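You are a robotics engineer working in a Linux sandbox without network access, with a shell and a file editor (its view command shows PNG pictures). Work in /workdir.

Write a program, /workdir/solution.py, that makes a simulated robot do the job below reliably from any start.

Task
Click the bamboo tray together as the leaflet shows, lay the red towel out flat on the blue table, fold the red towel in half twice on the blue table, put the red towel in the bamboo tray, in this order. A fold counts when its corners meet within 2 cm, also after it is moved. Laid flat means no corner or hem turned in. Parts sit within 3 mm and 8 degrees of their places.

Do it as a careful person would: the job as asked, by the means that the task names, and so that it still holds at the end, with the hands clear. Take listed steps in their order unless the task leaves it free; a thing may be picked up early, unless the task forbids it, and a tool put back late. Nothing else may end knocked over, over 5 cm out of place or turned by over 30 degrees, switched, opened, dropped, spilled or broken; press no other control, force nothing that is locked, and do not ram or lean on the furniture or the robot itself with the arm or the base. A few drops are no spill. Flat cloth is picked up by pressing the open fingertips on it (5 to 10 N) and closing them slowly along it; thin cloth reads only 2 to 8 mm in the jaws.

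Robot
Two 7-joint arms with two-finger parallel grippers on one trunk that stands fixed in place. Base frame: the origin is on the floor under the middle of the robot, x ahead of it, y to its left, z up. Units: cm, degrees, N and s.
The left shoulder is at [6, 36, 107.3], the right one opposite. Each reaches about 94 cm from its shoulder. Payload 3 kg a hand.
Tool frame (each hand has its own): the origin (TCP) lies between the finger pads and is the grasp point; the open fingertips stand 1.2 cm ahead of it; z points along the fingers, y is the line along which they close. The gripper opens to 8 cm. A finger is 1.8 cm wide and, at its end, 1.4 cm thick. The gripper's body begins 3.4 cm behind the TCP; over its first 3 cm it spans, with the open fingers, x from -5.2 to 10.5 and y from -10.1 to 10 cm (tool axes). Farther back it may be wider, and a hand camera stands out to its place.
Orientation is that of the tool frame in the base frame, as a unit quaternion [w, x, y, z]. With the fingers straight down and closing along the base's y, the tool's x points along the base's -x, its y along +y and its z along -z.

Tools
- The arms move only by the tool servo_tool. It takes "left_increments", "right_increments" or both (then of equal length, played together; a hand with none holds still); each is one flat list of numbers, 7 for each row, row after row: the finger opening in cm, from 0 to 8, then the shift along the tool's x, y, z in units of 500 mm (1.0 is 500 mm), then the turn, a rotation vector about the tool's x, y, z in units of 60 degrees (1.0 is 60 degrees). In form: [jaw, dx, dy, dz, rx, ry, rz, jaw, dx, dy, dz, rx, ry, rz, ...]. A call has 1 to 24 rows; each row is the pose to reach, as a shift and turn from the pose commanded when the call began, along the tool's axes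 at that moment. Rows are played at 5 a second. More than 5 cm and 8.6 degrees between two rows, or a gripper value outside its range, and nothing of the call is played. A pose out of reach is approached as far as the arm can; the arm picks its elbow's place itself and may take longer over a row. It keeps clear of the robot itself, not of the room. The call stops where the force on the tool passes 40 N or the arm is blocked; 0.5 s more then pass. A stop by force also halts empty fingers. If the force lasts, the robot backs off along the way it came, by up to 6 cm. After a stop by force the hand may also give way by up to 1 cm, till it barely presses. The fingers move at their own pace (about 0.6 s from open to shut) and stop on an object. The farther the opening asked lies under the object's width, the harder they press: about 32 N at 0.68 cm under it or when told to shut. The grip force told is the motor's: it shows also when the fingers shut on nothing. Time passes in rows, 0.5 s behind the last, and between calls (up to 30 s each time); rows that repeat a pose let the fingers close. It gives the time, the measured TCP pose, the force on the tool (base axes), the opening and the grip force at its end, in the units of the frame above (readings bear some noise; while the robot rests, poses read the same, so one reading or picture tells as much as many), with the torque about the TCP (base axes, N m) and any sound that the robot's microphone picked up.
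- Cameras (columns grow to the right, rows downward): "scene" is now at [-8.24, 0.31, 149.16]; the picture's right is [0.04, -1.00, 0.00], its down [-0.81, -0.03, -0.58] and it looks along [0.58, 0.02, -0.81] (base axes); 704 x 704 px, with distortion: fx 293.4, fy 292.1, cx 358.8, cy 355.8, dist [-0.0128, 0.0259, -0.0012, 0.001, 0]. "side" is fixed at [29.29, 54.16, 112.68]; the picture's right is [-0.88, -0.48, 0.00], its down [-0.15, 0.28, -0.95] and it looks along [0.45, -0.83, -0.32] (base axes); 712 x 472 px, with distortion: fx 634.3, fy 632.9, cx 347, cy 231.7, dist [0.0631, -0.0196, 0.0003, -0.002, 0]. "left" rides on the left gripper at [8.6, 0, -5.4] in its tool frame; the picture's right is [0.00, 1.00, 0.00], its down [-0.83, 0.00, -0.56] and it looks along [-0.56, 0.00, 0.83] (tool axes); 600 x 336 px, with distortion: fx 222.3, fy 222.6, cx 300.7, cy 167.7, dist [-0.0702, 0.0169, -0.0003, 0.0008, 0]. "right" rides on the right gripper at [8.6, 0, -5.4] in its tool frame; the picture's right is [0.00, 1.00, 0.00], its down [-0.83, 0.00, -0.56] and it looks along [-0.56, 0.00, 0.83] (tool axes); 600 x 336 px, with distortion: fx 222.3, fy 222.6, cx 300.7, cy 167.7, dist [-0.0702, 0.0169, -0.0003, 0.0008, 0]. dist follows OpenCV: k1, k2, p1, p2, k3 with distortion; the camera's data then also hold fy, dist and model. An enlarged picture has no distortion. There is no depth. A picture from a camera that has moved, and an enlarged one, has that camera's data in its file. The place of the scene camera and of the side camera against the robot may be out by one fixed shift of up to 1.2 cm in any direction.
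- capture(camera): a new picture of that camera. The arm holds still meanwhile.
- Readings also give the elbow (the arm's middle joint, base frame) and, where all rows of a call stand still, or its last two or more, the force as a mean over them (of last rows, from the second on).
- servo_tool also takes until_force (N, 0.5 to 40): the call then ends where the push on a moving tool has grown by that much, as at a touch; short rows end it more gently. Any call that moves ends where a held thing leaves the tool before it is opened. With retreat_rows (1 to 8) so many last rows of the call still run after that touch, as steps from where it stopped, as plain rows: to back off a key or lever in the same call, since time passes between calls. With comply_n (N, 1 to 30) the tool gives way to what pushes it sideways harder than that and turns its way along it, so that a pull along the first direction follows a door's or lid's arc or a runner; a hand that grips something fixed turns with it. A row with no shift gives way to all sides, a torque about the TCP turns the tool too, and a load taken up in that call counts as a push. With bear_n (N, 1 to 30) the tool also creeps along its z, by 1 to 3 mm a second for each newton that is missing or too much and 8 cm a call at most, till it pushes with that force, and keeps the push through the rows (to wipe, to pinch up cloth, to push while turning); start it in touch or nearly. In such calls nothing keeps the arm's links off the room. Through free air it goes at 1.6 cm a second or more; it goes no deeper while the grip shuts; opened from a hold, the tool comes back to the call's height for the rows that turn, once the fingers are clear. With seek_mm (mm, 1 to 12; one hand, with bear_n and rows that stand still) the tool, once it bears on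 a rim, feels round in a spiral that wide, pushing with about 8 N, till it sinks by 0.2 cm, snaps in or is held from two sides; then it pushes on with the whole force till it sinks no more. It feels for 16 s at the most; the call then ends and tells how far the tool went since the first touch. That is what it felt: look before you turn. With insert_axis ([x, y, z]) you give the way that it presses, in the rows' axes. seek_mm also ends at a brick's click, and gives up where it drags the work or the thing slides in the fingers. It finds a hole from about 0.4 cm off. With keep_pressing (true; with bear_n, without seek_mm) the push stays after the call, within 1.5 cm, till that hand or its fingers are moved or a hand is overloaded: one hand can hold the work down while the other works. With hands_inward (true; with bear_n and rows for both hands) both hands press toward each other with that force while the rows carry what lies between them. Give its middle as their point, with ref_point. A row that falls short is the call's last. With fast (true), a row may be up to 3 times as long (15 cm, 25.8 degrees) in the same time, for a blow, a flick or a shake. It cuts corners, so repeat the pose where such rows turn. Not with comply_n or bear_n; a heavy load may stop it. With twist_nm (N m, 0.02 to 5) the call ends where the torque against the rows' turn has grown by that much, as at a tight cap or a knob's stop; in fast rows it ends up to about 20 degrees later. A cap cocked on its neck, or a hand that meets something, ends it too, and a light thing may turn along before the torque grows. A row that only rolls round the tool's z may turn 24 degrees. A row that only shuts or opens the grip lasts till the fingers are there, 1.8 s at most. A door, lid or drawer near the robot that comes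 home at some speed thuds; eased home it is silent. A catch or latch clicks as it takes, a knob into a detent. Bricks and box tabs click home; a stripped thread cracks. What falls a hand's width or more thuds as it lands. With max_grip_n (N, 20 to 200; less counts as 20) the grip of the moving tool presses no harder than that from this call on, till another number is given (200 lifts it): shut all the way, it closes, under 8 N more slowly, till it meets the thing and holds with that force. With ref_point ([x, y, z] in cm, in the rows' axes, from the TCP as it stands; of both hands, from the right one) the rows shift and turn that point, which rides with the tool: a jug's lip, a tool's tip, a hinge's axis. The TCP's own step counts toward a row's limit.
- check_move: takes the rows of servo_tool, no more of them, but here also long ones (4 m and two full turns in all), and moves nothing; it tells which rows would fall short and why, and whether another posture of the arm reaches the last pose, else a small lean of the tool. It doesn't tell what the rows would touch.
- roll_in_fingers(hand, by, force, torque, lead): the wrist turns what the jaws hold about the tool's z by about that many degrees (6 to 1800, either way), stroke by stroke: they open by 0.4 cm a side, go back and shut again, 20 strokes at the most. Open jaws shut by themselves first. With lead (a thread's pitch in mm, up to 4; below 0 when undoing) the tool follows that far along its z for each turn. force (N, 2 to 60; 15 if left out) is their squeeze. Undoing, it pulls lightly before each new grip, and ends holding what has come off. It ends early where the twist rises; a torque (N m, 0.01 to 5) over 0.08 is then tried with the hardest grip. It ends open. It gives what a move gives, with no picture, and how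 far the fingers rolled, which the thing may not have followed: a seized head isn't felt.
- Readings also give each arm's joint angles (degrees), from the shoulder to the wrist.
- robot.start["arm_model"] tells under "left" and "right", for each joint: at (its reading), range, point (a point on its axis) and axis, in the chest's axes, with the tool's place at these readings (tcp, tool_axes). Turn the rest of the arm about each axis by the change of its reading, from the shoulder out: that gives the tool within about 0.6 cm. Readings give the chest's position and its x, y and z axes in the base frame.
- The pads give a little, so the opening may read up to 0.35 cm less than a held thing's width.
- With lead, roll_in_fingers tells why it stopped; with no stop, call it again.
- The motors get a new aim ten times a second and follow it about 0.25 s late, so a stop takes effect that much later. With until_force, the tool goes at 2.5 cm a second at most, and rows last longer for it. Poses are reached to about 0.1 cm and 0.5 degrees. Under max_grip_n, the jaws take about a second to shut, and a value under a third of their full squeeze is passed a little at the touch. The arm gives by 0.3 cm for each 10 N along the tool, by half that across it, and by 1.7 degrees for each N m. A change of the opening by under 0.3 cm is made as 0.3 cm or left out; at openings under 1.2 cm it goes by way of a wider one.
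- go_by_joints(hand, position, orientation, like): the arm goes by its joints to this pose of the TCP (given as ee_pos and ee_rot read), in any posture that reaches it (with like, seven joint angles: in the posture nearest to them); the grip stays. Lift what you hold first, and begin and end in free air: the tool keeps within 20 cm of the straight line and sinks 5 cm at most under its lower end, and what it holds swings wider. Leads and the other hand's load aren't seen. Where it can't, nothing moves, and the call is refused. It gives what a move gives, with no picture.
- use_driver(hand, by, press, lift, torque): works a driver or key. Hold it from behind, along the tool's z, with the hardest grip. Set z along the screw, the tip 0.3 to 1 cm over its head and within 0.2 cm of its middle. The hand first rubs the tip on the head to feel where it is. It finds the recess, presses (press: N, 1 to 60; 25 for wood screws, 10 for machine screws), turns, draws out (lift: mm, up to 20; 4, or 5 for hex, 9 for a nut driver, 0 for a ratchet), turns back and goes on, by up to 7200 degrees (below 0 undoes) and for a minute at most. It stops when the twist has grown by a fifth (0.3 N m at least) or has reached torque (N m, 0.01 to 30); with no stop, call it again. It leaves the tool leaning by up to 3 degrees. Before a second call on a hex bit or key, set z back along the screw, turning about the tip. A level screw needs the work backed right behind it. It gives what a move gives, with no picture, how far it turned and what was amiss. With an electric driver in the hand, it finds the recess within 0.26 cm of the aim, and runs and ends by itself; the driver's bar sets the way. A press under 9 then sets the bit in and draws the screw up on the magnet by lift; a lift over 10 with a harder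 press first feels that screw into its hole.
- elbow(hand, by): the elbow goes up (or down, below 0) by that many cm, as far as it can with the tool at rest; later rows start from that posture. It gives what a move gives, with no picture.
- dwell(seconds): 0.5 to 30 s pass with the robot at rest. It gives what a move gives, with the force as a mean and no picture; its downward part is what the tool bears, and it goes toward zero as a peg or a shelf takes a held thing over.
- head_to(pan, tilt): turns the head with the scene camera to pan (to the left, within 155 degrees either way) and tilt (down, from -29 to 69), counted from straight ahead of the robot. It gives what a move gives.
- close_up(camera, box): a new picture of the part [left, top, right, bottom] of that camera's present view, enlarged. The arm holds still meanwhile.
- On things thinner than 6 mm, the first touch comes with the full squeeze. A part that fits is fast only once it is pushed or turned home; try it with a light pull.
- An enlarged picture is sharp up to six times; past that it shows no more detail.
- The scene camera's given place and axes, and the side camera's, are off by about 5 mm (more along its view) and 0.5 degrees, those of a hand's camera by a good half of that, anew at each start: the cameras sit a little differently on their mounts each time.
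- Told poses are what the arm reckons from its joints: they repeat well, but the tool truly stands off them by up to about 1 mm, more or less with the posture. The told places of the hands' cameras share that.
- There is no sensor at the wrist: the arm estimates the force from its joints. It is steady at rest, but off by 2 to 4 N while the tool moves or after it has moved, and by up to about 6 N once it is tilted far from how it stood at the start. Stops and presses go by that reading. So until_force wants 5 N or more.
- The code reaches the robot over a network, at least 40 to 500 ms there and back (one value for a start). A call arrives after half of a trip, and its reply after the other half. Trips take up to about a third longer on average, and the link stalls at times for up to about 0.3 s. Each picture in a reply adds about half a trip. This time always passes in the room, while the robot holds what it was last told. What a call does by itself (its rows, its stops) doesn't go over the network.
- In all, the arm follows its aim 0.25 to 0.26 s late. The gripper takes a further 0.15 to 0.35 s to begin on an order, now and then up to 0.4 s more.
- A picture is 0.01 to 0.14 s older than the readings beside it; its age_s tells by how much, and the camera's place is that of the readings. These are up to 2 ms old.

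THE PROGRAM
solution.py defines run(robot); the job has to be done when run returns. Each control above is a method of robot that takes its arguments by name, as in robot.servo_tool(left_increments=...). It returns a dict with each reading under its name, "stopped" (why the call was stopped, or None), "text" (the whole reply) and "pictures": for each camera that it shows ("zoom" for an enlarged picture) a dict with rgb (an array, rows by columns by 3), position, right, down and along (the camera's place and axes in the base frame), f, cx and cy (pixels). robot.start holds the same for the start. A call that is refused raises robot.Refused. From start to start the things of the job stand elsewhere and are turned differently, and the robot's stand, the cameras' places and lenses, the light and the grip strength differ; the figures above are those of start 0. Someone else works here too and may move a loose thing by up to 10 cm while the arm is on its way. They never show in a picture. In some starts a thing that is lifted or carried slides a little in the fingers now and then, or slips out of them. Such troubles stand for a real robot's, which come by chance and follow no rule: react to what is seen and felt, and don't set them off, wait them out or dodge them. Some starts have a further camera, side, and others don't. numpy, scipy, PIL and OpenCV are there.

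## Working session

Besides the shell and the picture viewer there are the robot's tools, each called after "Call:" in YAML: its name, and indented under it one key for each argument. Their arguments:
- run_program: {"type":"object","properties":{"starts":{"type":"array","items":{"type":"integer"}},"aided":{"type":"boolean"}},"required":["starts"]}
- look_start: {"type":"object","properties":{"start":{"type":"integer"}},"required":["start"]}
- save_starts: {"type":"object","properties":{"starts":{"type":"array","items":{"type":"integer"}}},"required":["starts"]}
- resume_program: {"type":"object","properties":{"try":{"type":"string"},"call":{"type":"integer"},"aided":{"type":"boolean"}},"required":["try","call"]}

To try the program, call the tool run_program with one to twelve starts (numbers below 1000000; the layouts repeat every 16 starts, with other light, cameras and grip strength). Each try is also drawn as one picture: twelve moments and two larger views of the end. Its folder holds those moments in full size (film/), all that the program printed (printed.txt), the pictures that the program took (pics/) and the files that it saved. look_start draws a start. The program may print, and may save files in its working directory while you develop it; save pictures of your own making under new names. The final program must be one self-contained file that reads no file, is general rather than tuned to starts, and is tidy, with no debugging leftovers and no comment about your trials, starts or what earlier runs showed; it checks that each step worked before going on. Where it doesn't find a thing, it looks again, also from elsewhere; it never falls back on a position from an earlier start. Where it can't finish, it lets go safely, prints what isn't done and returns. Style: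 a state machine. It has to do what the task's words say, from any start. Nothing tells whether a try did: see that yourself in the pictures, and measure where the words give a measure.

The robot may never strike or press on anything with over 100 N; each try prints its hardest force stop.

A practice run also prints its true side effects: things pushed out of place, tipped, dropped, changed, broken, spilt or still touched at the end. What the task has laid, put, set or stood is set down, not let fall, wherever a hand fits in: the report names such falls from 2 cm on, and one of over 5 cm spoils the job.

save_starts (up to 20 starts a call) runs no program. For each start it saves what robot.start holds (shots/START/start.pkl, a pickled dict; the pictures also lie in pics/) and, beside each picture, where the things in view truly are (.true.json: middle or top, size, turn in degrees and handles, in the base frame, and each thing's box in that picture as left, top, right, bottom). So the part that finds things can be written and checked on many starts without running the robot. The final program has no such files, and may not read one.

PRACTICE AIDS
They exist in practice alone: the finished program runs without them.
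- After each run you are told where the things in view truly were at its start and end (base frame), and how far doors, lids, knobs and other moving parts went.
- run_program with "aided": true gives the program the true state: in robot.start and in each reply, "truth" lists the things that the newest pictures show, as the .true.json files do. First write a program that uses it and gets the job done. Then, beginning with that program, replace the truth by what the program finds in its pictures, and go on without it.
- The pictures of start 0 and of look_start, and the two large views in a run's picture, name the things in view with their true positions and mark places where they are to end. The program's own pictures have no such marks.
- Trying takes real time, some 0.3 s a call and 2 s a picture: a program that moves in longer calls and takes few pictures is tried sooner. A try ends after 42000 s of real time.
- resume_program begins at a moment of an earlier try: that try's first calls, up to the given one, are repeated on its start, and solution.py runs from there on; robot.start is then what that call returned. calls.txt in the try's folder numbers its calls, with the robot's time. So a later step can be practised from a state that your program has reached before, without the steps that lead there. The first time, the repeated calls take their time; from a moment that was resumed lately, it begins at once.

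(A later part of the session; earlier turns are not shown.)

```bash
cd /workdir; sed -n 262,338p src/i_towel.py; cat src/z_job.py; cat dev/devtools.py | head -40
```

```text
            return self.drag
        if self.towel.area > max(self.areas, default=0) + 10:
            self.areas, self.in_vain = (), ()
        self.areas += (self.towel.area,)
        stuck = len(self.areas) > 2 or self.tugs > 6
        slack = max(slack for slack, _ in self.lines())
        log("  slack", np.array([slack for slack, _ in self.lines()]), self.tugs, len(self.areas))  #DEV
        if slack < (1.4 if stuck else 0.9 if self.tugs else 0.7) and self.towel.dent < 1.8 and self.worst_corner() < 6.5:
            return self.fold
        return self.spread if stuck else self.smooth

    def effort(self, hold):
        """Zero for a hold that the arms reach with ease and with room round the hands."""
        room = min(gap(hand_shape(PINCH), pose, self.obstacles()) for pose in hold.poses().values())
        cramped = max(0, 26 - hold.span) * abs(toward(hold.way)[0]) / 2 + 8 * max(0, 15.5 - hold.span)
        return 4 * hold.strain() + 4 * max(0, 1.5 - room) + cramped + (abs(hold.way - 90) / 105) ** 6

    def holds_at(self, points, choices):
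        """The ways to share two points of the cloth between the hands, each with its cost."""
        usable = self.towel.cloth[self.bare(self.towel.cloth, 3)]
        if not len(usable):
            raise Trouble("the towel does not lie on the table")
        near = [point if self.bare(point, 1.5) else usable[np.linalg.norm(usable - point, axis=1).argmin()]
                for point in points]
        for (left, right), headings in itertools.product((near, near[::-1]), choices):
            hold = easiest(Hold((left + right) / 2, wrap(bearing(left - right), 90), np.linalg.norm(left - right),
                                headings, 0 * X))
            turned = sum(abs(wrap(hold.way + heading - 180)) for heading in headings) / 360
            failed = sum(all(apart(hold.pose(hand), old.pose(hand))[0] < 5 for hand in HANDS) for old in self.in_vain)
            yield self.effort(hold) + turned + np.linalg.norm(np.subtract(near, points)) / 2 + 15 * failed, hold

    def cheapest(self, options):
        """Of options (cost, holds in turn, ...), the cheapest whose holds the arms can reach; None if none is."""
        for option in sorted(options, key=lambda item: item[0])[:8]:
            cost, holds = option[:2]
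            paths = {hand: self.arms.route(hand, raised(holds[0].pose(hand), 7), TOP + 16) + [hold.pose(hand) for hold in holds]
                     for hand in HANDS}
            log("   option", cost, holds[0])  #DEV
            if self.arms.can_follow(paths):
                self.in_vain += (holds[0],)
                return option

    def corner_points(self, side, along, across):
        """Points just inside both corners of a side."""
        a, b = self.towel.corners[[side, (side + 1) % 4]]
        edge = unit(b - a)
        return [a + along * edge + across * np.cross(Z, edge), b - along * edge + across * np.cross(Z, edge)]

    def lines(self):
        """Lines along and across the open towel: how much is lost in wrinkles, and two points near the ends."""
        towel = self.towel
        for k, size in enumerate((LENGTH, WIDTH)):
            a, b, c, d = np.roll(towel.corners, -towel.first - k, 0)
            for share in (2.5 / (LENGTH + WIDTH - size), 0.5, 1 - 2.5 / (LENGTH + WIDTH - size)):
                start, way = a + (d - a) * share, unit(b + (c - b) * share - a - (d - a) * share)
                along = (towel.cloth - start)[np.abs((towel.cloth - start) @ np.cross(Z, way)) < 0.6] @ way
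                yield size - np.ptp(along), [start + (along.min() + 1.5) * way, start + (along.max() - 1.5) * way]

    def smooth(self):
        """Pull the wrinkles out of the line that has most of them."""
        most = max(slack for slack, _ in self.lines())
        option = self.cheapest([(cost - 2 * slack, [hold, hold.at(span=hold.span + slack + 0.8)])
                                for slack, points in self.lines() if slack > max(0.4, most / 2)
                                for cost, hold in self.holds_at(points, [OUTWARD, ALONG, (0, 0)])])
        if option is None:
            return self.spread
        self.tugs += 1
        self.tug(*option[1])
        return self.judge_towel

    def drag(self):
        """Draw the open towel, by a side that leads, toward where it is folded."""
        towel, options = self.towel, []
        middle, edges = towel.corners.mean(0), np.roll(towel.corners, -1, 0) - towel.corners
        wanted = [self.front + 20.5, np.clip(middle[1], self.middle - 1, self.middle + 9), TOP] - middle
        swing = self.swing()
        for side, edge in enumerate(map(unit, edges)):


# ---------------------------------------------------------------- the job

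ATTEMPTS = 12                   # how often one step is tried


class Job(Assembly, Laundry):
    """The state machine: each state is a method that gives the next state, or None at the end."""

    calibrated = False

    def carry_on(self):
        """Go on with the first step that is not done yet."""
        if not self.calibrated:
            return self.look_round
        if len(self.seated) < len(SITES):
            return self.find_parts
        return self.check_stowed if self.laid_in else self.clear_table

    def recover(self):
        """Put down what the hands hold and take them out of the way."""
        if len(self.seated) == len(SITES):
            self.put_towel_down()
        else:
            self.put_part_down()
            if self.loose and self.loose[0][0] == self.kind and self.arms.pose("right")[2, 3] < TOP + 30:
                return self.find_again
        self.arms.park(jaw=8.0)
        return self.carry_on

    def give_up(self):
        """Say what is left to do, and leave the work in a safe state."""
        steps = [f"click in the {kind}" for k, (kind, _) in enumerate(SITES) if k not in self.seated]
        steps += ["lay the towel flat", "fold it", "fold it again", "put it in the tray"][self.folds + bool(self.folds):]
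        print("Not done: " + ", ".join(steps) + ".")
        try:
            self.recover()
            self.arms.park()
        except (Trouble, self.arms.robot.Refused) as trouble:
            print(f"The hands could not be taken clear: {trouble}")

    def work(self):
        state, visits = self.carry_on, collections.Counter()
        while state:
            key = state.__name__, len(self.seated)
            visits[key] += state not in (self.carry_on, self.judge_towel, self.smooth)
            if state not in (self.carry_on, self.judge_towel): log("==", *key)  #DEV
            if V.over(self): return  #DEV
            if visits[key] > ATTEMPTS:
                return self.give_up()
            try:
                state = state()
            except (Trouble, self.arms.robot.Refused) as trouble:
                print(f"{state.__name__}: {trouble}")
                log("TROUBLE", trouble)  #DEV
                state = self.recover


def run(robot):
    Job(robot).work()
import builtins, pickle, os, traceback
np.set_printoptions(precision=2,suppress=True,linewidth=220)
LOGT=[0]
def log(*a):
    with open('log.txt','a') as f: builtins.print('%6.1f'%LOGT[0],*['%.2f'%x if isinstance(x,(float,np.floating)) else x for x in a],file=f)
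def extra(r): return [l[:110] for l in r['text'].split('\n') if l and not l.startswith(('stops so far','left_','right_','t:','chest','head','left j','right j','truth'))]
def note(arms,plan,options):
    r=arms.reading; LOGT[0]=r['t']; e=extra(r)
    bad=[(h,apart(arms.pose(h),rows[-1][1])) for h,rows in plan.items() if np.any(apart(arms.pose(h),rows[-1][1])>[.8,3])]
    expected=isinstance(options,dict) and ('until_force' in options or 'seek_mm' in options or 'bear_n' in options)
    if expected: e=[l for l in e if 'heard' in l or 'short' in l or 'left the' in l or 'its limit' in l or 'leant' in l or 'blocked' in l]; bad=[]
    if e or bad or options=='joints':
        log('     !',options,e,bad,[(h,r[h+'_ee_pos'],np.round(r[h+'_joint angles']).astype(int).tolist()) for h in (plan or HANDS)] if bad or options=='joints' else '')
TRUTH={}; NPIC=[0]
def keep(eyes,camera,view,r):
    LOGT[0]=eyes.arms.reading['t']; NPIC[0]+=1
    z=dict(r['pictures']['zoom']); z['rgb']=cv2.imencode('.jpg',z['rgb'],[1,95])[1]
    view.n=NPIC[0]; view.truth=r.get('truth',[])
    with open('views.pkl','ab') as f: pickle.dump(dict(n=NPIC[0],t=LOGT[0],camera=camera,pic=z,error=eyes.error[camera],tint=view.tint,truth=view.truth,pose={h:eyes.arms.pose(h) for h in HANDS},width={h:eyes.arms.width(h) for h in HANDS}),f)
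DEVNAMES={'board':'back board','block':'name block','rail':'black side rail','tray':'bamboo tray'}
def versus(view,kind,pose):
    sh=TRAY if kind=='tray' else SHAPES[kind]; c=carry(pose,(sh.low+sh.high)/2+[0,0,.38*(kind=='tray')])
    ts=[t for t in view.truth if t['name']==DEVNAMES[kind] and 'centre' in t]
    if not ts: return ''
    t=min(ts,key=lambda t:np.linalg.norm(t['centre']-c))
    return 'err %s yaw %.1f tilt %s/%.1f'%(pose[:3,:3].T@(c-t['centre']),wrap(bearing(pose[:,0])-t['yaw']-90*(kind in('rail','tray')),0,180),t['tilt'],np.degrees(np.arccos(np.clip(pose[2,2],-1,1))))
def true_towel(view):
    for t in view.truth:
        if t['name']=='red towel':
            C=np.array(t['own_corners']); g=[round(float(np.linalg.norm(C[i]-C[j])),1) for i in range(4) for j in range(i)]
            return C.ravel().round(1).tolist(),t['top_z'],t['lies_open'],*(['GAPS',g] if min(g)<5 else [])
    return ()
class V:
    press=10; loss=7.2; back=0.15; unpinch=1; along=3.0; across=3.6; skew=0.9; far=9.2; near=-6.3; peeks=True
    @staticmethod
    def peek(job,hand=None):
        if not V.peeks: return
        if hand: view=job.eyes.take(hand,(170,110,430,336))
        else: view=job.eyes.take('scene',(130,80,570,520))
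        log('   peek',view.n,[tips(job.arms.pose(h)) for h in HANDS],*true_towel(view))
```

Call:
run_program:
  starts: [288,289,290,291,293,296,300,302,292,294,297,303]
  aided: true

```text
start 288: the program ran to its end; ended at 528 s after 263 calls; force stops 0; side effects: none; picture: runs/032_start288/film.png
truly, at the start (base frame, cm): bamboo tray middle [73.0, -53.0, 75.7], turned -104.0 degrees; back board middle [76.8, -27.6, 76.6], turned -92.0 degrees; name block middle [67.9, -29.5, 76.1], turned -69.0 degrees; black side rail middle [76.1, -12.9, 74.8], turned -117.0 degrees; black side rail middle [51.1, -20.6, 74.8], turned -170.0 degrees; red towel middle [68.8, 11.5, 74.1], its own corners [[49.5, -12.9, 74.1], [84.3, -14.3, 76.0], [87.9, 34.9, 74.1], [52.5, 37.0, 74.1]], 100% lying open; blue table top [81.5, -15.0, 74.0], turned -90.0 degrees; bamboo tray top [73.0, -53.0, 74.6], turned -104.0 degrees
truly, at the end (base frame, cm): bamboo tray middle [59.8, -22.0, 75.7], turned -179.0 degrees; back board middle [60.1, -37.4, 77.2], turned -178.0 degrees; name block middle [59.5, -6.6, 76.7], turned 1.0 degrees; black side rail middle [71.5, -21.7, 78.2], turned 1.0 degrees; black side rail middle [48.1, -22.2, 78.2], turned -179.0 degrees; red towel middle [58.2, -22.2, 75.2], its own corners [[48.6, -11.1, 74.9], [49.6, -10.8, 74.9], [49.5, -10.8, 74.7], [49.5, -10.9, 75.2]], 27% lying open; blue table top [81.5, -15.0, 74.0], turned -90.0 degrees; bamboo tray top [59.8, -22.0, 74.6], turned -179.0 degrees

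start 289: the program ran to its end; ended at 715 s after 367 calls; force stops 2, the hardest at 57 N; side effects: none; picture: runs/032_start289/film.png
truly, at the start (base frame, cm): bamboo tray middle [58.2, -40.4, 75.7], turned 73.0 degrees; back board middle [66.3, -9.3, 76.7], turned -92.0 degrees; name block middle [56.6, -13.0, 76.1], turned -89.0 degrees; black side rail middle [74.2, -6.9, 74.8], turned 10.0 degrees; black side rail middle [40.4, -14.1, 75.7], turned -119.0 degrees; red towel middle [53.7, 18.5, 74.1], its own corners [[31.8, -3.6, 74.1], [66.9, -8.9, 74.1], [75.2, 39.6, 74.1], [40.2, 45.7, 74.1]], 100% lying open; blue table top [66.5, -5.0, 74.0], turned -90.0 degrees; bamboo tray top [58.2, -40.4, 74.6], turned 73.0 degrees
truly, at the end (base frame, cm): bamboo tray middle [49.9, -51.8, 75.7], turned 1.0 degrees; back board middle [49.6, -36.4, 77.2], turned -179.0 degrees; name block middle [50.3, -67.2, 76.7], turned -179.0 degrees; black side rail middle [38.2, -52.0, 78.2], turned -179.0 degrees; black side rail middle [61.6, -51.5, 78.2], turned -179.0 degrees; red towel middle [45.7, 3.9, 74.2], its own corners [[35.8, 30.2, 74.1], [62.2, 27.9, 74.1], [60.4, -21.6, 74.1], [38.8, -18.1, 74.2]], 82% lying open; blue table top [66.5, -5.0, 74.0], turned -90.0 degrees; bamboo tray top [49.9, -51.8, 74.6], turned 1.0 degrees
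fold_again: the towel does not trail straight from the hands

start 290: the program ran to its end; ended at 460 s after 239 calls; force stops 0; side effects: none; picture: runs/032_start290/film.png
truly, at the start (base frame, cm): bamboo tray middle [66.9, -37.5, 75.7], turned 35.0 degrees; back board middle [64.8, -7.1, 76.6], turned -109.0 degrees; name block middle [71.9, -3.6, 76.2], turned -118.0 degrees; black side rail middle [50.4, -4.5, 74.8], turned 86.0 degrees; black side rail middle [49.9, -11.4, 74.8], turned 86.0 degrees; red towel middle [63.8, 24.8, 74.1], its own corners [[45.8, -0.7, 74.1], [81.2, -0.6, 74.1], [81.4, 49.2, 74.1], [45.9, 49.3, 74.1]], 100% lying open; blue table top [76.5, 0.0, 74.0], turned -90.0 degrees; bamboo tray top [66.9, -37.5, 74.6], turned 35.0 degrees; leaflet middle [100.6, -0.8, 87.3], turned -90.0 degrees
truly, at the end (base frame, cm): bamboo tray middle [54.7, -24.8, 75.7], turned 0.0 degrees; back board middle [54.8, -9.4, 77.2], turned 179.0 degrees; name block middle [54.7, -40.2, 76.7], turned -180.0 degrees; black side rail middle [66.4, -24.9, 78.2], turned 0.0 degrees; black side rail middle [43.0, -24.8, 78.2], turned 0.0 degrees; red towel middle [53.1, -25.0, 75.2], its own corners [[43.9, -13.7, 75.1], [44.7, -13.3, 74.9], [44.7, -13.4, 74.7], [44.9, -13.4, 75.2]], 26% lying open; blue table top [76.5, 0.0, 74.0], turned -90.0 degrees; bamboo tray top [54.7, -24.8, 74.6], turned 0.0 degrees

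start 291: the program ran to its end; ended at 585 s after 269 calls; force stops 0; side effects: none; picture: runs/032_start291/film.png
truly, at the start (base frame, cm): bamboo tray middle [64.5, -40.5, 75.7], turned 79.0 degrees; back board middle [78.5, -9.9, 76.6], turned -61.0 degrees; name block middle [50.6, -4.5, 76.2], turned -173.0 degrees; black side rail middle [58.4, -17.8, 74.8], turned -100.0 degrees; red towel middle [64.2, 21.8, 74.2], its own corners [[52.9, -6.9, 74.1], [86.9, 1.2, 74.4], [75.5, 49.8, 74.1], [41.0, 41.4, 74.1]], 100% lying open; blue table top [76.5, -5.0, 74.0], turned -90.0 degrees; bamboo tray top [64.5, -40.5, 74.6], turned 79.0 degrees
truly, at the end (base frame, cm): bamboo tray middle [54.6, -28.0, 75.7], turned -1.0 degrees; back board middle [54.9, -12.6, 77.2], turned 178.0 degrees; name block middle [54.3, -43.4, 76.7], turned 180.0 degrees; black side rail middle [66.3, -28.2, 78.2], turned -1.0 degrees; black side rail middle [42.9, -27.8, 78.2], turned -1.0 degrees; red towel middle [53.8, -28.0, 75.1], its own corners [[44.1, -17.9, 74.9], [47.1, -15.7, 74.9], [45.3, -15.6, 74.7], [46.9, -14.7, 74.9]], 28% lying open; blue table top [76.5, -5.0, 74.0], turned -90.0 degrees; bamboo tray top [54.6, -28.0, 74.6], turned -1.0 degrees

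start 293: the program ran to its end; ended at 732 s after 370 calls; force stops 1, the hardest at 54 N; side effects: none; picture: runs/032_start293/film.png
truly, at the start (base frame, cm): bamboo tray middle [57.3, -37.8, 75.7], turned 75.0 degrees; back board middle [73.8, -6.5, 76.6], turned -96.0 degrees; name block middle [67.5, -9.2, 76.1], turned -56.0 degrees; black side rail middle [49.1, -0.9, 74.8], turned -136.0 degrees; black side rail middle [54.4, -14.7, 74.8], turned 115.0 degrees; red towel middle [57.6, 24.2, 74.1], its own corners [[47.7, -5.0, 75.8], [81.3, 4.8, 75.2], [67.5, 52.7, 74.1], [33.5, 42.6, 73.8]], 100% lying open; blue table top [71.5, 0.0, 74.0], turned -90.0 degrees; bamboo tray top [57.3, -37.8, 74.6], turned 75.0 degrees; leaflet middle [91.1, 0.8, 87.3], turned -85.0 degrees
truly, at the end (base frame, cm): bamboo tray middle [50.0, -46.9, 75.7], turned 0.0 degrees; back board middle [50.1, -31.5, 77.2], turned 179.0 degrees; name block middle [50.0, -62.3, 76.7], turned -179.0 degrees; black side rail middle [61.7, -47.0, 78.2], turned 0.0 degrees; black side rail middle [38.3, -46.9, 78.2], turned -180.0 degrees; red towel middle [48.9, 9.6, 74.3], its own corners [[38.1, -14.6, 74.1], [58.6, -15.0, 74.4], [66.9, 32.7, 74.1], [42.0, 32.1, 74.7]], 82% lying open; blue table top [71.5, 0.0, 74.0], turned -90.0 degrees; bamboo tray top [50.0, -46.9, 74.6], turned 0.0 degrees

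start 296: the program ran to its end; ended at 474 s after 266 calls; force stops 2, the hardest at 69 N; side effects: none; picture: runs/032_start296/film.png
truly, at the start (base frame, cm): bamboo tray middle [63.9, -47.9, 75.7], turned -11.0 degrees; back board middle [70.4, -18.9, 76.6], turned -84.0 degrees; name block middle [79.3, -24.4, 76.1], turned 34.0 degrees; black side rail middle [43.3, -19.7, 74.8], turned 38.0 degrees; black side rail middle [61.4, -16.2, 74.8], turned 142.0 degrees; red towel middle [60.0, 10.6, 74.1], its own corners [[48.7, -18.4, 74.1], [82.8, -10.1, 74.1], [71.3, 38.5, 74.1], [36.8, 30.2, 74.1]], 100% lying open; blue table top [71.5, -15.0, 74.0], turned -90.0 degrees; bamboo tray top [63.9, -47.9, 74.6], turned -11.0 degrees; leaflet middle [95.4, -20.0, 87.3], turned -90.0 degrees
truly, at the end (base frame, cm): bamboo tray middle [50.0, -28.9, 75.7], turned -1.0 degrees; back board middle [50.2, -13.5, 77.2], turned 0.0 degrees; name block middle [49.7, -44.3, 76.7], turned 0.0 degrees; black side rail middle [61.7, -29.0, 78.2], turned -1.0 degrees; black side rail middle [38.3, -28.7, 78.2], turned -1.0 degrees; red towel middle [48.2, -28.8, 75.1], its own corners [[39.4, -17.1, 74.9], [39.9, -16.9, 74.9], [39.9, -16.9, 74.7], [40.5, -16.8, 75.2]], 26% lying open; blue table top [71.5, -15.0, 74.0], turned -90.0 degrees; bamboo tray top [50.0, -28.9, 74.6], turned -1.0 degrees

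start 300: the program ran to its end; ended at 446 s after 253 calls; force stops 0; side effects: none; picture: runs/032_start300/film.png
truly, at the start (base frame, cm): bamboo tray middle [65.8, -38.8, 75.7], turned 168.0 degrees; back board middle [78.6, -11.7, 76.6], turned -56.0 degrees; name block middle [48.2, 6.2, 76.1], turned -33.0 degrees; black side rail middle [64.0, 1.1, 74.8], turned 69.0 degrees; black side rail middle [62.1, -9.8, 74.8], turned -104.0 degrees; red towel middle [65.4, 23.8, 74.2], its own corners [[56.3, -5.3, 74.1], [89.8, 4.9, 74.1], [74.6, 52.5, 74.1], [40.9, 41.7, 74.1]], 100% lying open; blue table top [76.5, 0.0, 74.0], turned -90.0 degrees; bamboo tray top [65.8, -38.8, 74.6], turned 168.0 degrees
truly, at the end (base frame, cm): bamboo tray middle [55.0, -25.4, 75.7], turned -179.0 degrees; back board middle [55.3, -40.8, 77.2], turned 1.0 degrees; name block middle [54.9, -10.0, 76.7], turned 0.0 degrees; black side rail middle [66.7, -25.2, 78.2], turned 1.0 degrees; black side rail middle [43.3, -25.5, 78.2], turned -179.0 degrees; red towel middle [52.5, -25.3, 75.2], its own corners [[44.0, -13.4, 75.7], [44.2, -13.6, 74.9], [44.1, -13.7, 74.7], [44.9, -13.3, 75.5]], 25% lying open; blue table top [76.5, 0.0, 74.0], turned -90.0 degrees; bamboo tray top [55.0, -25.4, 74.6], turned -179.0 degrees

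start 302: the program ran to its end; ended at 542 s after 298 calls; force stops 0; side effects: none; picture: runs/032_start302/film.png
truly, at the start (base frame, cm): bamboo tray middle [75.2, -42.1, 75.7], turned 173.0 degrees; back board middle [83.8, -10.7, 76.6], turned -94.0 degrees; name block middle [72.6, -15.4, 76.1], turned 92.0 degrees; black side rail middle [58.5, -4.8, 74.8], turned 95.0 degrees; black side rail middle [61.2, -18.7, 74.8], turned -97.0 degrees; red towel middle [66.2, 19.3, 74.1], its own corners [[42.5, 3.4, 69.2], [71.2, -10.8, 74.1], [92.2, 34.5, 74.1], [59.8, 49.0, 74.1]], 100% lying open; blue table top [81.5, -5.0, 74.0], turned -90.0 degrees; bamboo tray top [75.2, -42.1, 74.6], turned 173.0 degrees
truly, at the end (base frame, cm): bamboo tray middle [59.7, -22.2, 75.7], turned -179.0 degrees; back board middle [59.9, -37.6, 77.2], turned -179.0 degrees; name block middle [59.6, -6.8, 76.7], turned 0.0 degrees; black side rail middle [71.4, -22.1, 78.2], turned 1.0 degrees; black side rail middle [48.0, -22.3, 78.2], turned -179.0 degrees; red towel middle [58.1, -22.1, 75.1], its own corners [[48.6, -10.8, 75.3], [49.5, -10.5, 74.8], [49.4, -10.7, 74.7], [49.7, -10.6, 75.2]], 27% lying open; blue table top [81.5, -5.0, 74.0], turned -90.0 degrees; bamboo tray top [59.7, -22.2, 74.6], turned -179.0 degrees
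pick: what the hand held has slipped out of it
pick: what the hand held has slipped out of it

start 292: the program ran to its end; ended at 745 s after 338 calls; force stops 1, the hardest at 67 N; side effects: none; picture: runs/032_start292/film.png
truly, at the start (base frame, cm): bamboo tray middle [60.2, -40.1, 75.7], turned 30.0 degrees; back board middle [67.3, -5.2, 76.6], turned -83.0 degrees; name block middle [72.2, -3.0, 76.1], turned -103.0 degrees; black side rail middle [46.3, -0.1, 74.8], turned -93.0 degrees; black side rail middle [57.2, -9.5, 74.8], turned 180.0 degrees; red towel middle [59.0, 20.1, 75.9], its own corners [[49.6, 30.2, 76.2], [51.1, 10.4, 74.1], [70.0, 12.7, 74.5], [70.1, 26.8, 74.1]], 23% lying open; blue table top [71.5, 0.0, 74.0], turned -90.0 degrees; bamboo tray top [60.2, -40.1, 74.6], turned 30.0 degrees
truly, at the end (base frame, cm): bamboo tray middle [49.9, -46.9, 75.7], turned 0.0 degrees; back board middle [49.8, -31.4, 77.2], turned -180.0 degrees; name block middle [50.0, -62.3, 76.7], turned -179.0 degrees; black side rail middle [38.2, -46.9, 78.2], turned -180.0 degrees; black side rail middle [61.6, -46.8, 78.2], turned 0.0 degrees; red towel middle [48.1, 24.7, 72.4], its own corners [[72.8, 39.6, 74.6], [68.9, 5.2, 74.1], [34.5, 11.3, 59.0], [35.6, 35.0, 66.6]], 69% lying open; blue table top [71.5, 0.0, 74.0], turned -90.0 degrees; leaflet middle [92.3, 0.7, 87.3], turned -95.0 degrees
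spread: the towel has slipped out of the fingers
spread: the towel does not come up in the fingers

start 294: the program ran to its end; ended at 753 s after 364 calls; force stops 0; side effects: none; picture: runs/032_start294/film.png
truly, at the start (base frame, cm): bamboo tray middle [71.5, -47.8, 75.7], turned 87.0 degrees; back board middle [75.6, -14.5, 76.6], turned -64.0 degrees; name block middle [59.4, -23.1, 76.1], turned -168.0 degrees; black side rail middle [68.0, 1.6, 74.8], turned -95.0 degrees; black side rail middle [59.7, -13.1, 74.8], turned 65.0 degrees; red towel middle [64.0, 15.1, 75.9], its own corners [[54.6, 25.2, 76.2], [56.1, 5.4, 74.1], [75.0, 7.8, 74.5], [75.1, 21.8, 74.1]], 23% lying open; blue table top [76.5, -5.0, 74.0], turned -90.0 degrees; bamboo tray top [71.5, -47.8, 74.6], turned 87.0 degrees
truly, at the end (base frame, cm): bamboo tray middle [54.8, -47.4, 75.7], turned 1.0 degrees; back board middle [54.4, -32.0, 77.2], turned -179.0 degrees; name block middle [55.2, -62.9, 76.7], turned -178.0 degrees; black side rail middle [43.1, -47.7, 78.2], turned 2.0 degrees; black side rail middle [66.5, -47.1, 78.2], turned -179.0 degrees; red towel middle [56.6, 11.7, 74.3], its own corners [[50.1, 37.0, 74.2], [73.2, 35.4, 74.8], [71.3, -13.4, 74.5], [45.9, -7.9, 75.2]], 82% lying open; blue table top [76.5, -5.0, 74.0], turned -90.0 degrees; bamboo tray top [54.8, -47.4, 74.6], turned 1.0 degrees

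start 297: the program ran to its end; ended at 783 s after 373 calls; force stops 1, the hardest at 43 N; side effects: none; picture: runs/032_start297/film.png
truly, at the start (base frame, cm): bamboo tray middle [68.0, -25.5, 75.7], turned -89.0 degrees; back board middle [76.1, 1.5, 76.6], turned -78.0 degrees; name block middle [71.4, -9.1, 76.1], turned -176.0 degrees; black side rail middle [64.1, 10.3, 74.8], turned 99.0 degrees; black side rail middle [51.6, -5.8, 75.7], turned -83.0 degrees; red towel middle [64.0, 25.1, 75.9], its own corners [[54.6, 35.2, 76.2], [56.1, 15.4, 74.1], [75.0, 17.7, 74.5], [75.1, 31.8, 74.1]], 23% lying open; blue table top [76.5, 5.0, 74.0], turned -90.0 degrees; bamboo tray top [68.0, -25.5, 74.6], turned -89.0 degrees
truly, at the end (base frame, cm): bamboo tray middle [54.6, -42.4, 75.7], turned -1.0 degrees; back board middle [54.8, -27.0, 77.2], turned 0.0 degrees; name block middle [54.4, -57.8, 76.7], turned -1.0 degrees; black side rail middle [66.3, -42.5, 78.2], turned -1.0 degrees; black side rail middle [42.9, -42.3, 78.2], turned -1.0 degrees; red towel middle [60.3, 18.0, 74.2], its own corners [[42.1, 41.2, 74.1], [74.2, 37.2, 74.2], [78.8, -1.8, 74.1], [46.9, -2.7, 74.1]], 94% lying open; blue table top [76.5, 5.0, 74.0], turned -90.0 degrees; leaflet middle [91.6, 11.3, 87.3], turned -92.0 degrees
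spread: the towel does not come up in the fingers

start 303: the program ran to its end; ended at 786 s after 357 calls; force stops 0; side effects: none; picture: runs/032_start303/film.png
truly, at the start (base frame, cm): bamboo tray middle [67.3, -50.4, 75.7], turned -105.0 degrees; back board middle [76.5, -15.4, 76.6], turned -115.0 degrees; name block middle [62.4, -28.2, 76.1], turned 123.0 degrees; black side rail middle [52.8, -10.1, 74.8], turned 79.0 degrees; black side rail middle [48.9, -25.7, 74.8], turned 131.0 degrees; red towel middle [64.0, 5.1, 75.9], its own corners [[54.6, 15.2, 76.2], [56.1, -4.6, 74.1], [75.0, -2.3, 74.5], [75.1, 11.8, 74.1]], 23% lying open; blue table top [76.5, -15.0, 74.0], turned -90.0 degrees; bamboo tray top [67.3, -50.4, 74.6], turned -105.0 degrees
truly, at the end (base frame, cm): bamboo tray middle [55.0, -47.5, 75.7], turned -179.0 degrees; back board middle [55.1, -62.8, 77.2], turned -179.0 degrees; name block middle [54.8, -32.1, 76.7], turned -180.0 degrees; black side rail middle [43.3, -47.6, 78.2], turned -179.0 degrees; black side rail middle [66.7, -47.3, 78.2], turned 1.0 degrees; red towel middle [59.4, 19.1, 74.2], its own corners [[78.3, -4.3, 74.4], [44.1, -3.9, 75.4], [41.2, 34.5, 74.3], [75.5, 32.9, 74.3]], 86% lying open; blue table top [76.5, -15.0, 74.0], turned -90.0 degrees; bamboo tray top [55.0, -47.5, 74.6], turned -179.0 degrees
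```

```bash
cd /workdir/dev; cat sumc.py; python3 sumc.py 032 289 291 293 | cut -c1-260 | head -150
```

```text
"""sumc.py run [starts]: one line per cloth step"""
import sys,glob,re
for d in sorted(glob.glob(f'/workdir/runs/{sys.argv[1]}_start*'),key=lambda d:int(d.split('start')[1])%16):
    s=d.split('start')[1]
    if sys.argv[2:] and s not in sys.argv[2:]: continue
    L=open(d+'/log.txt').read(); A,_,C=L.partition('CLOTH begins')
    print('#####',s,'L%d'%(int(s)%16),*re.findall('variant (.*)',A),'asm',A[-9:].strip(),'slips',A.count('slipped'),'troubles',A.count('TROUBLE'),end='\n  ')
    for l in C.split('\n'):
        l=l[7:].strip()
        if l.startswith('towel'): m=re.match(r'towel (\d+) (\S+) \[(.*?)\]',l); print(f'<{m[1]}:{m[2]}',*['%.0f'%float(x) for x in m[3].split()],end='> ')
        elif l.startswith('seen') and 'GAPS' in l: g=[x for x in eval(l.split('GAPS')[1]) if x<8]; print('g%.1f'%max(g),end=' ')
        elif l.startswith('hold'): m=re.search(r'Hold\(\[\s*(\S+)\s+(\S+).*?way (\S+) span (\S+) \((\d+)',l); print('%s(%.0f,%.0f w%s s%s)'%('X' if m[5]=='90' else 'O',float(m[1]),float(m[2]),m[3],m[4][:2]),end=' ')
        elif l.startswith('stretched'): print('span',l.split()[1][:4],end=' ')
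        elif l.startswith('hem'): print('hem',l.split('[')[1].split(']')[0],end=' ')
        elif l.startswith('pinch'): print('p'+'/'.join(re.findall(r'\), ([\d.]+)\)',l)),end=' ')
        elif l.startswith('clamped'): print('c'+'/'.join(re.findall(r'\(([\d.]+), array',l)),end=' ')
        elif l.startswith('=='): n=l.split()[1]; print(('\n  ' if n in('spread','fold','recover') else '')+n.upper(),end=' ')
        elif l.startswith(('TROUBLE','CAPPED','gave','Traceback')): print(l[:70],end=' ')
        elif l.startswith('FINAL'): print('FINAL',l.split('GAPS')[-1][-40:],end=' ')
        elif l.startswith('END'): print('END',l.split()[2][:4],end='')
    print()
##### 289 L1 1.80 asm 0
 248.2 slips 0 troubles 0
  <34:1.03 50 36 49 35> 
  FOLD p p <37:0.54 24 35 26 36> g5.1 DRAW_TO_EDGE <38:0.53 25 35 26 35> g5.2 DRAW_TO_EDGE <39:0.53 25 34 26 34> g5.2 FOLD_AGAIN c0.21/0.28 TROUBLE the towel does not trail straight from the hands 
  RECOVER CLEAR_TABLE <43:0.49 29 30 24 29> 
  SPREAD O(37,-4 w90 s23) p p span 22.6 <47:0.63 31 26 31 34> 
  SPREAD O(54,10 w14 s20) p span 36.5 span 38.6 <51:0.69 44 21 49 27> 
  SPREAD O(52,4 w85 s43) p span 36.3 span 38.9 <55:0.73 43 27 48 28> 
  SPREAD O(57,8 w90 s42) p p span 36.4 span 42.9 <59:0.78 48 26 48 27> 
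  SPREAD O(56,6 w90 s42) p span 38.8 span 42.3 <63:0.79 48 28 49 28> 
  SPREAD O(56,7 w91 s43) p p span 36.3 span 43.3 CAPPED END 3826
##### 291 L3 1.80 asm 0
 366.9 slips 0 troubles 0
  <42:1.00 49 35 48 35> DRAG <43:1.01 49 36 49 35> 
  FOLD p <46:0.53 25 36 24 34> g3.4 DRAW_TO_EDGE <47:0.53 25 36 24 34> g3.4 FOLD_AGAIN c0.26/0.32 <51:0.29 24 19 27 18> g4.3 DRAW_TO_EDGE <52:0.28 23 17 27 18> g4.4 STOW <56:0.28 23 17 27 18> g4.4 STOW c0.37/0.54 CHECK_STOWED <60:0.29 25 18 26 20> g4.3 FINAL  
##### 293 L5 1.80 asm 0
 283.6 slips 0 troubles 0
  <40:1.03 49 36 50 35> DRAG <41:1.04 50 36 50 35> 
  FOLD p <44:0.56 26 35 25 35> g4.3 DRAW_TO_EDGE <45:0.55 26 35 25 35> g4.2 FOLD_AGAIN c0.18/0.28 <49:0.35 26 16 31 18> g1.4 
  SPREAD O(39,-0 w90 s21) p span 23.7 <54:0.27 17 24 15 26> 
  SPREAD O(49,23 w8 s21) p span 36.3 span 39.2 <59:0.59 50 22 41 22> 
  SPREAD O(59,10 w88 s34) p span 36.2 span 36.5 <63:0.74 42 28 49 27> 
  SPREAD O(66,11 w88 s42) p span 36.3 span 44.2 <67:0.83 49 29 49 28> 
  SPREAD O(64,9 w88 s43) p span 36.4 span 43.9 <71:0.83 49 28 49 30> 
  SPREAD O(63,9 w89 s43) p span 36.4 span 43.3 CAPPED END 3698
```

```bash
cd /workdir/dev; python3 f2.py 032 | cut -c1-240; cat f2.py | head -40
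```

```text
032 288 L0  f1 ccw [ 0.8  0.4] [ 0.8 -0.2] | taken 2.5 true [ 2.1  2.7] tail err [-0.4  0.3] land [ 3.4  1.9]
        f2 mean [-0.8 -0.0] in [ 0.8  0.3] [ 0.3  0.0] g1.3 | stow mean [-0.5 -0.2] in [ 0.9  0.2] [ 0.1  0.0] g1.0 dz 0.5
032 289 L1  f1 ccw [ 3.7  0.3] [ 3.2 -4.0]
032 290 L2  f1 ccw [ 1.0  0.5] [ 0.9 -0.3] | taken 2.5 true [ 2.2  2.7] tail err [-0.3  0.1] land [ 3.3  1.9]
        f2 mean [-0.6 -0.2] in [ 0.8  0.4] [ 0.3  0.2] g1.3 | stow mean [-0.3 -0.2] in [ 1.0  0.3] [ 0.0  0.1] g1.0 dz 0.5
032 291 L3  f1 cw  [-1.9 -2.8] [-1.6  0.1] | taken 2.5 true [ 1.5  3.3] tail err [-0.3  0.3] land [ 3.8  2.4]
        f2 mean [-1.3 -0.8] in [ 2.4  3.1] [ 2.1  0.0] g4.3 | stow mean [-0.7 -0.6] in [ 2.8  3.2] [ 1.8  0.1] g4.3 dz 0.2
032 293 L5  f1 cw  [-2.8 -3.2] [-2.9 -0.0] | taken 2.5 true [  0.9  30.7] tail err [  2.2  14.5] land [ 2.6  1.8]
        f2 mean [-2.8 24.8] in [ 1.3  0.4] [ 12.1  21.1] g36.4
032 296 L8  f1 ccw [ 1.0  0.5] [ 0.8 -0.3] | taken 2.5 true [ 2.1  2.5] tail err [-0.5  0.0] land [ 3.1  2.0]
        f2 mean [-0.6 -0.1] in [ 0.7  0.3] [ 0.2  0.1] g1.2 | stow mean [ 0.1 -0.1] in [ 1.1  0.3] [ 0.0  0.0] g1.2 dz 0.5
032 300 L12 f1 ccw [ 1.1  0.3] [ 1.1 -0.4] | taken 2.5 true [ 2.2  2.9] tail err [ 0.0  0.0] land [ 3.5  2.0]
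        f2 mean [-0.5  0.3] in [ 0.7  0.1] [ 0.2  0.2] g1.0 | stow mean [ 0.3  0.3] in [ 0.9  0.1] [ 0.1  0.1] g1.2 dz 1.0
032 302 L14 f1 ccw [ 0.8  0.3] [ 0.8 -0.2] | taken 2.5 true [ 2.0  2.5] tail err [-0.7 -0.1] land [ 3.0  2.1]
        f2 mean [-0.8 -0.1] in [ 0.7  0.3] [ 0.3  0.2] g1.3 | stow mean [-0.3 -0.1] in [ 1.1  0.2] [ 0.1  0.2] g1.1 dz 0.6
"""f2.py RUN...: error budget of the second fold and of stowing"""
import sys,re,glob,numpy as np
np.set_printoptions(precision=1,suppress=True,linewidth=200,floatmode='fixed',sign=' ')
def corners(l):
    m=re.search(r'\[((?:-?[\d.]+, ){11}-?[\d.]+)\]',l); return np.array(eval(m[1])).reshape(4,3) if m else None
def vec(s): return np.array([float(x) for x in s.replace(',',' ').split()])
for run in sys.argv[1:]:
  for d in sorted(glob.glob(f'/workdir/runs/{run}_start*'),key=lambda d:int(d.split('start')[1])%16):
    st=None; o=None; line=''; prev=None; top=None
    for l in open(d+'/log.txt'):
        w=l[7:].split()
        if not w: continue
        if w[0]=='==': st=w[1]; n=0; continue
        C=corners(l)
        if w[0]=='variant': var=' '.join(w[1:])
        if st=='fold' and w[0]=='seen' and 'GAPS' in l and C is not None and n==0:
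            n=1; P=sorted([(0,3),(1,2)],key=lambda p:C[p[0],0]); up=int(C[[3,2],2].sum()>C[[0,1],2].sum())
            line+='\n%s L%-2d f1 %s'%(d[-12:].replace('_start',' '),int(d.split('start')[1])%16,'ccw' if (up==1)==(P[0]==(0,3)) else 'cw ')+''.join(' %s'%((C[b]-C[a])*(1 if up else -1))[:2] for a,b in P)
        if st=='fold_again' and w[0]=='out':
            A=[vec(x) for x in re.findall(r'\[([^\],]*)\]',l)[:3]]; taken=float(w[2]); top=np.argsort(C[:,2])[2:]; bot=np.argsort(C[:,2])[:2]
            o=' | taken %.1f true %s tail err %s'%(taken,np.sort(np.linalg.norm((C[top]-A[0])[:,[0,2]],axis=1)),np.array([A[1][0]-C[bot,0].min(),A[1][1]-C[bot,1].max()]))
        if st=='fold_again' and w[0]=='peek' and o: tip=vec(re.search(r'array\(\[(.*?)\]',l)[1]); line+=o; o=None; n=1
        def rep(C): return 'mean %s in %s %s g%.1f'%((C[top].mean(0)-C[bot].mean(0))[:2],np.ptp(C[top],axis=0)[:2],np.ptp(C[bot],axis=0)[:2],max(np.linalg.norm(a-b) for a in C for b in C))
        if st=='fold_again' and w[0]=='seen' and n==1 and C is not None: n=2; line+=' land %s\n        f2 %s'%(np.array([tip[0]-C[top,0].min(),C[top,1].max()-tip[1]]),rep(C))
        if w[0]=='FINAL' and C is not None and top is not None: line+=' | stow '+rep(C)+' dz %.1f'%np.ptp(C[:,2])
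    print(line,end='')
print()
```

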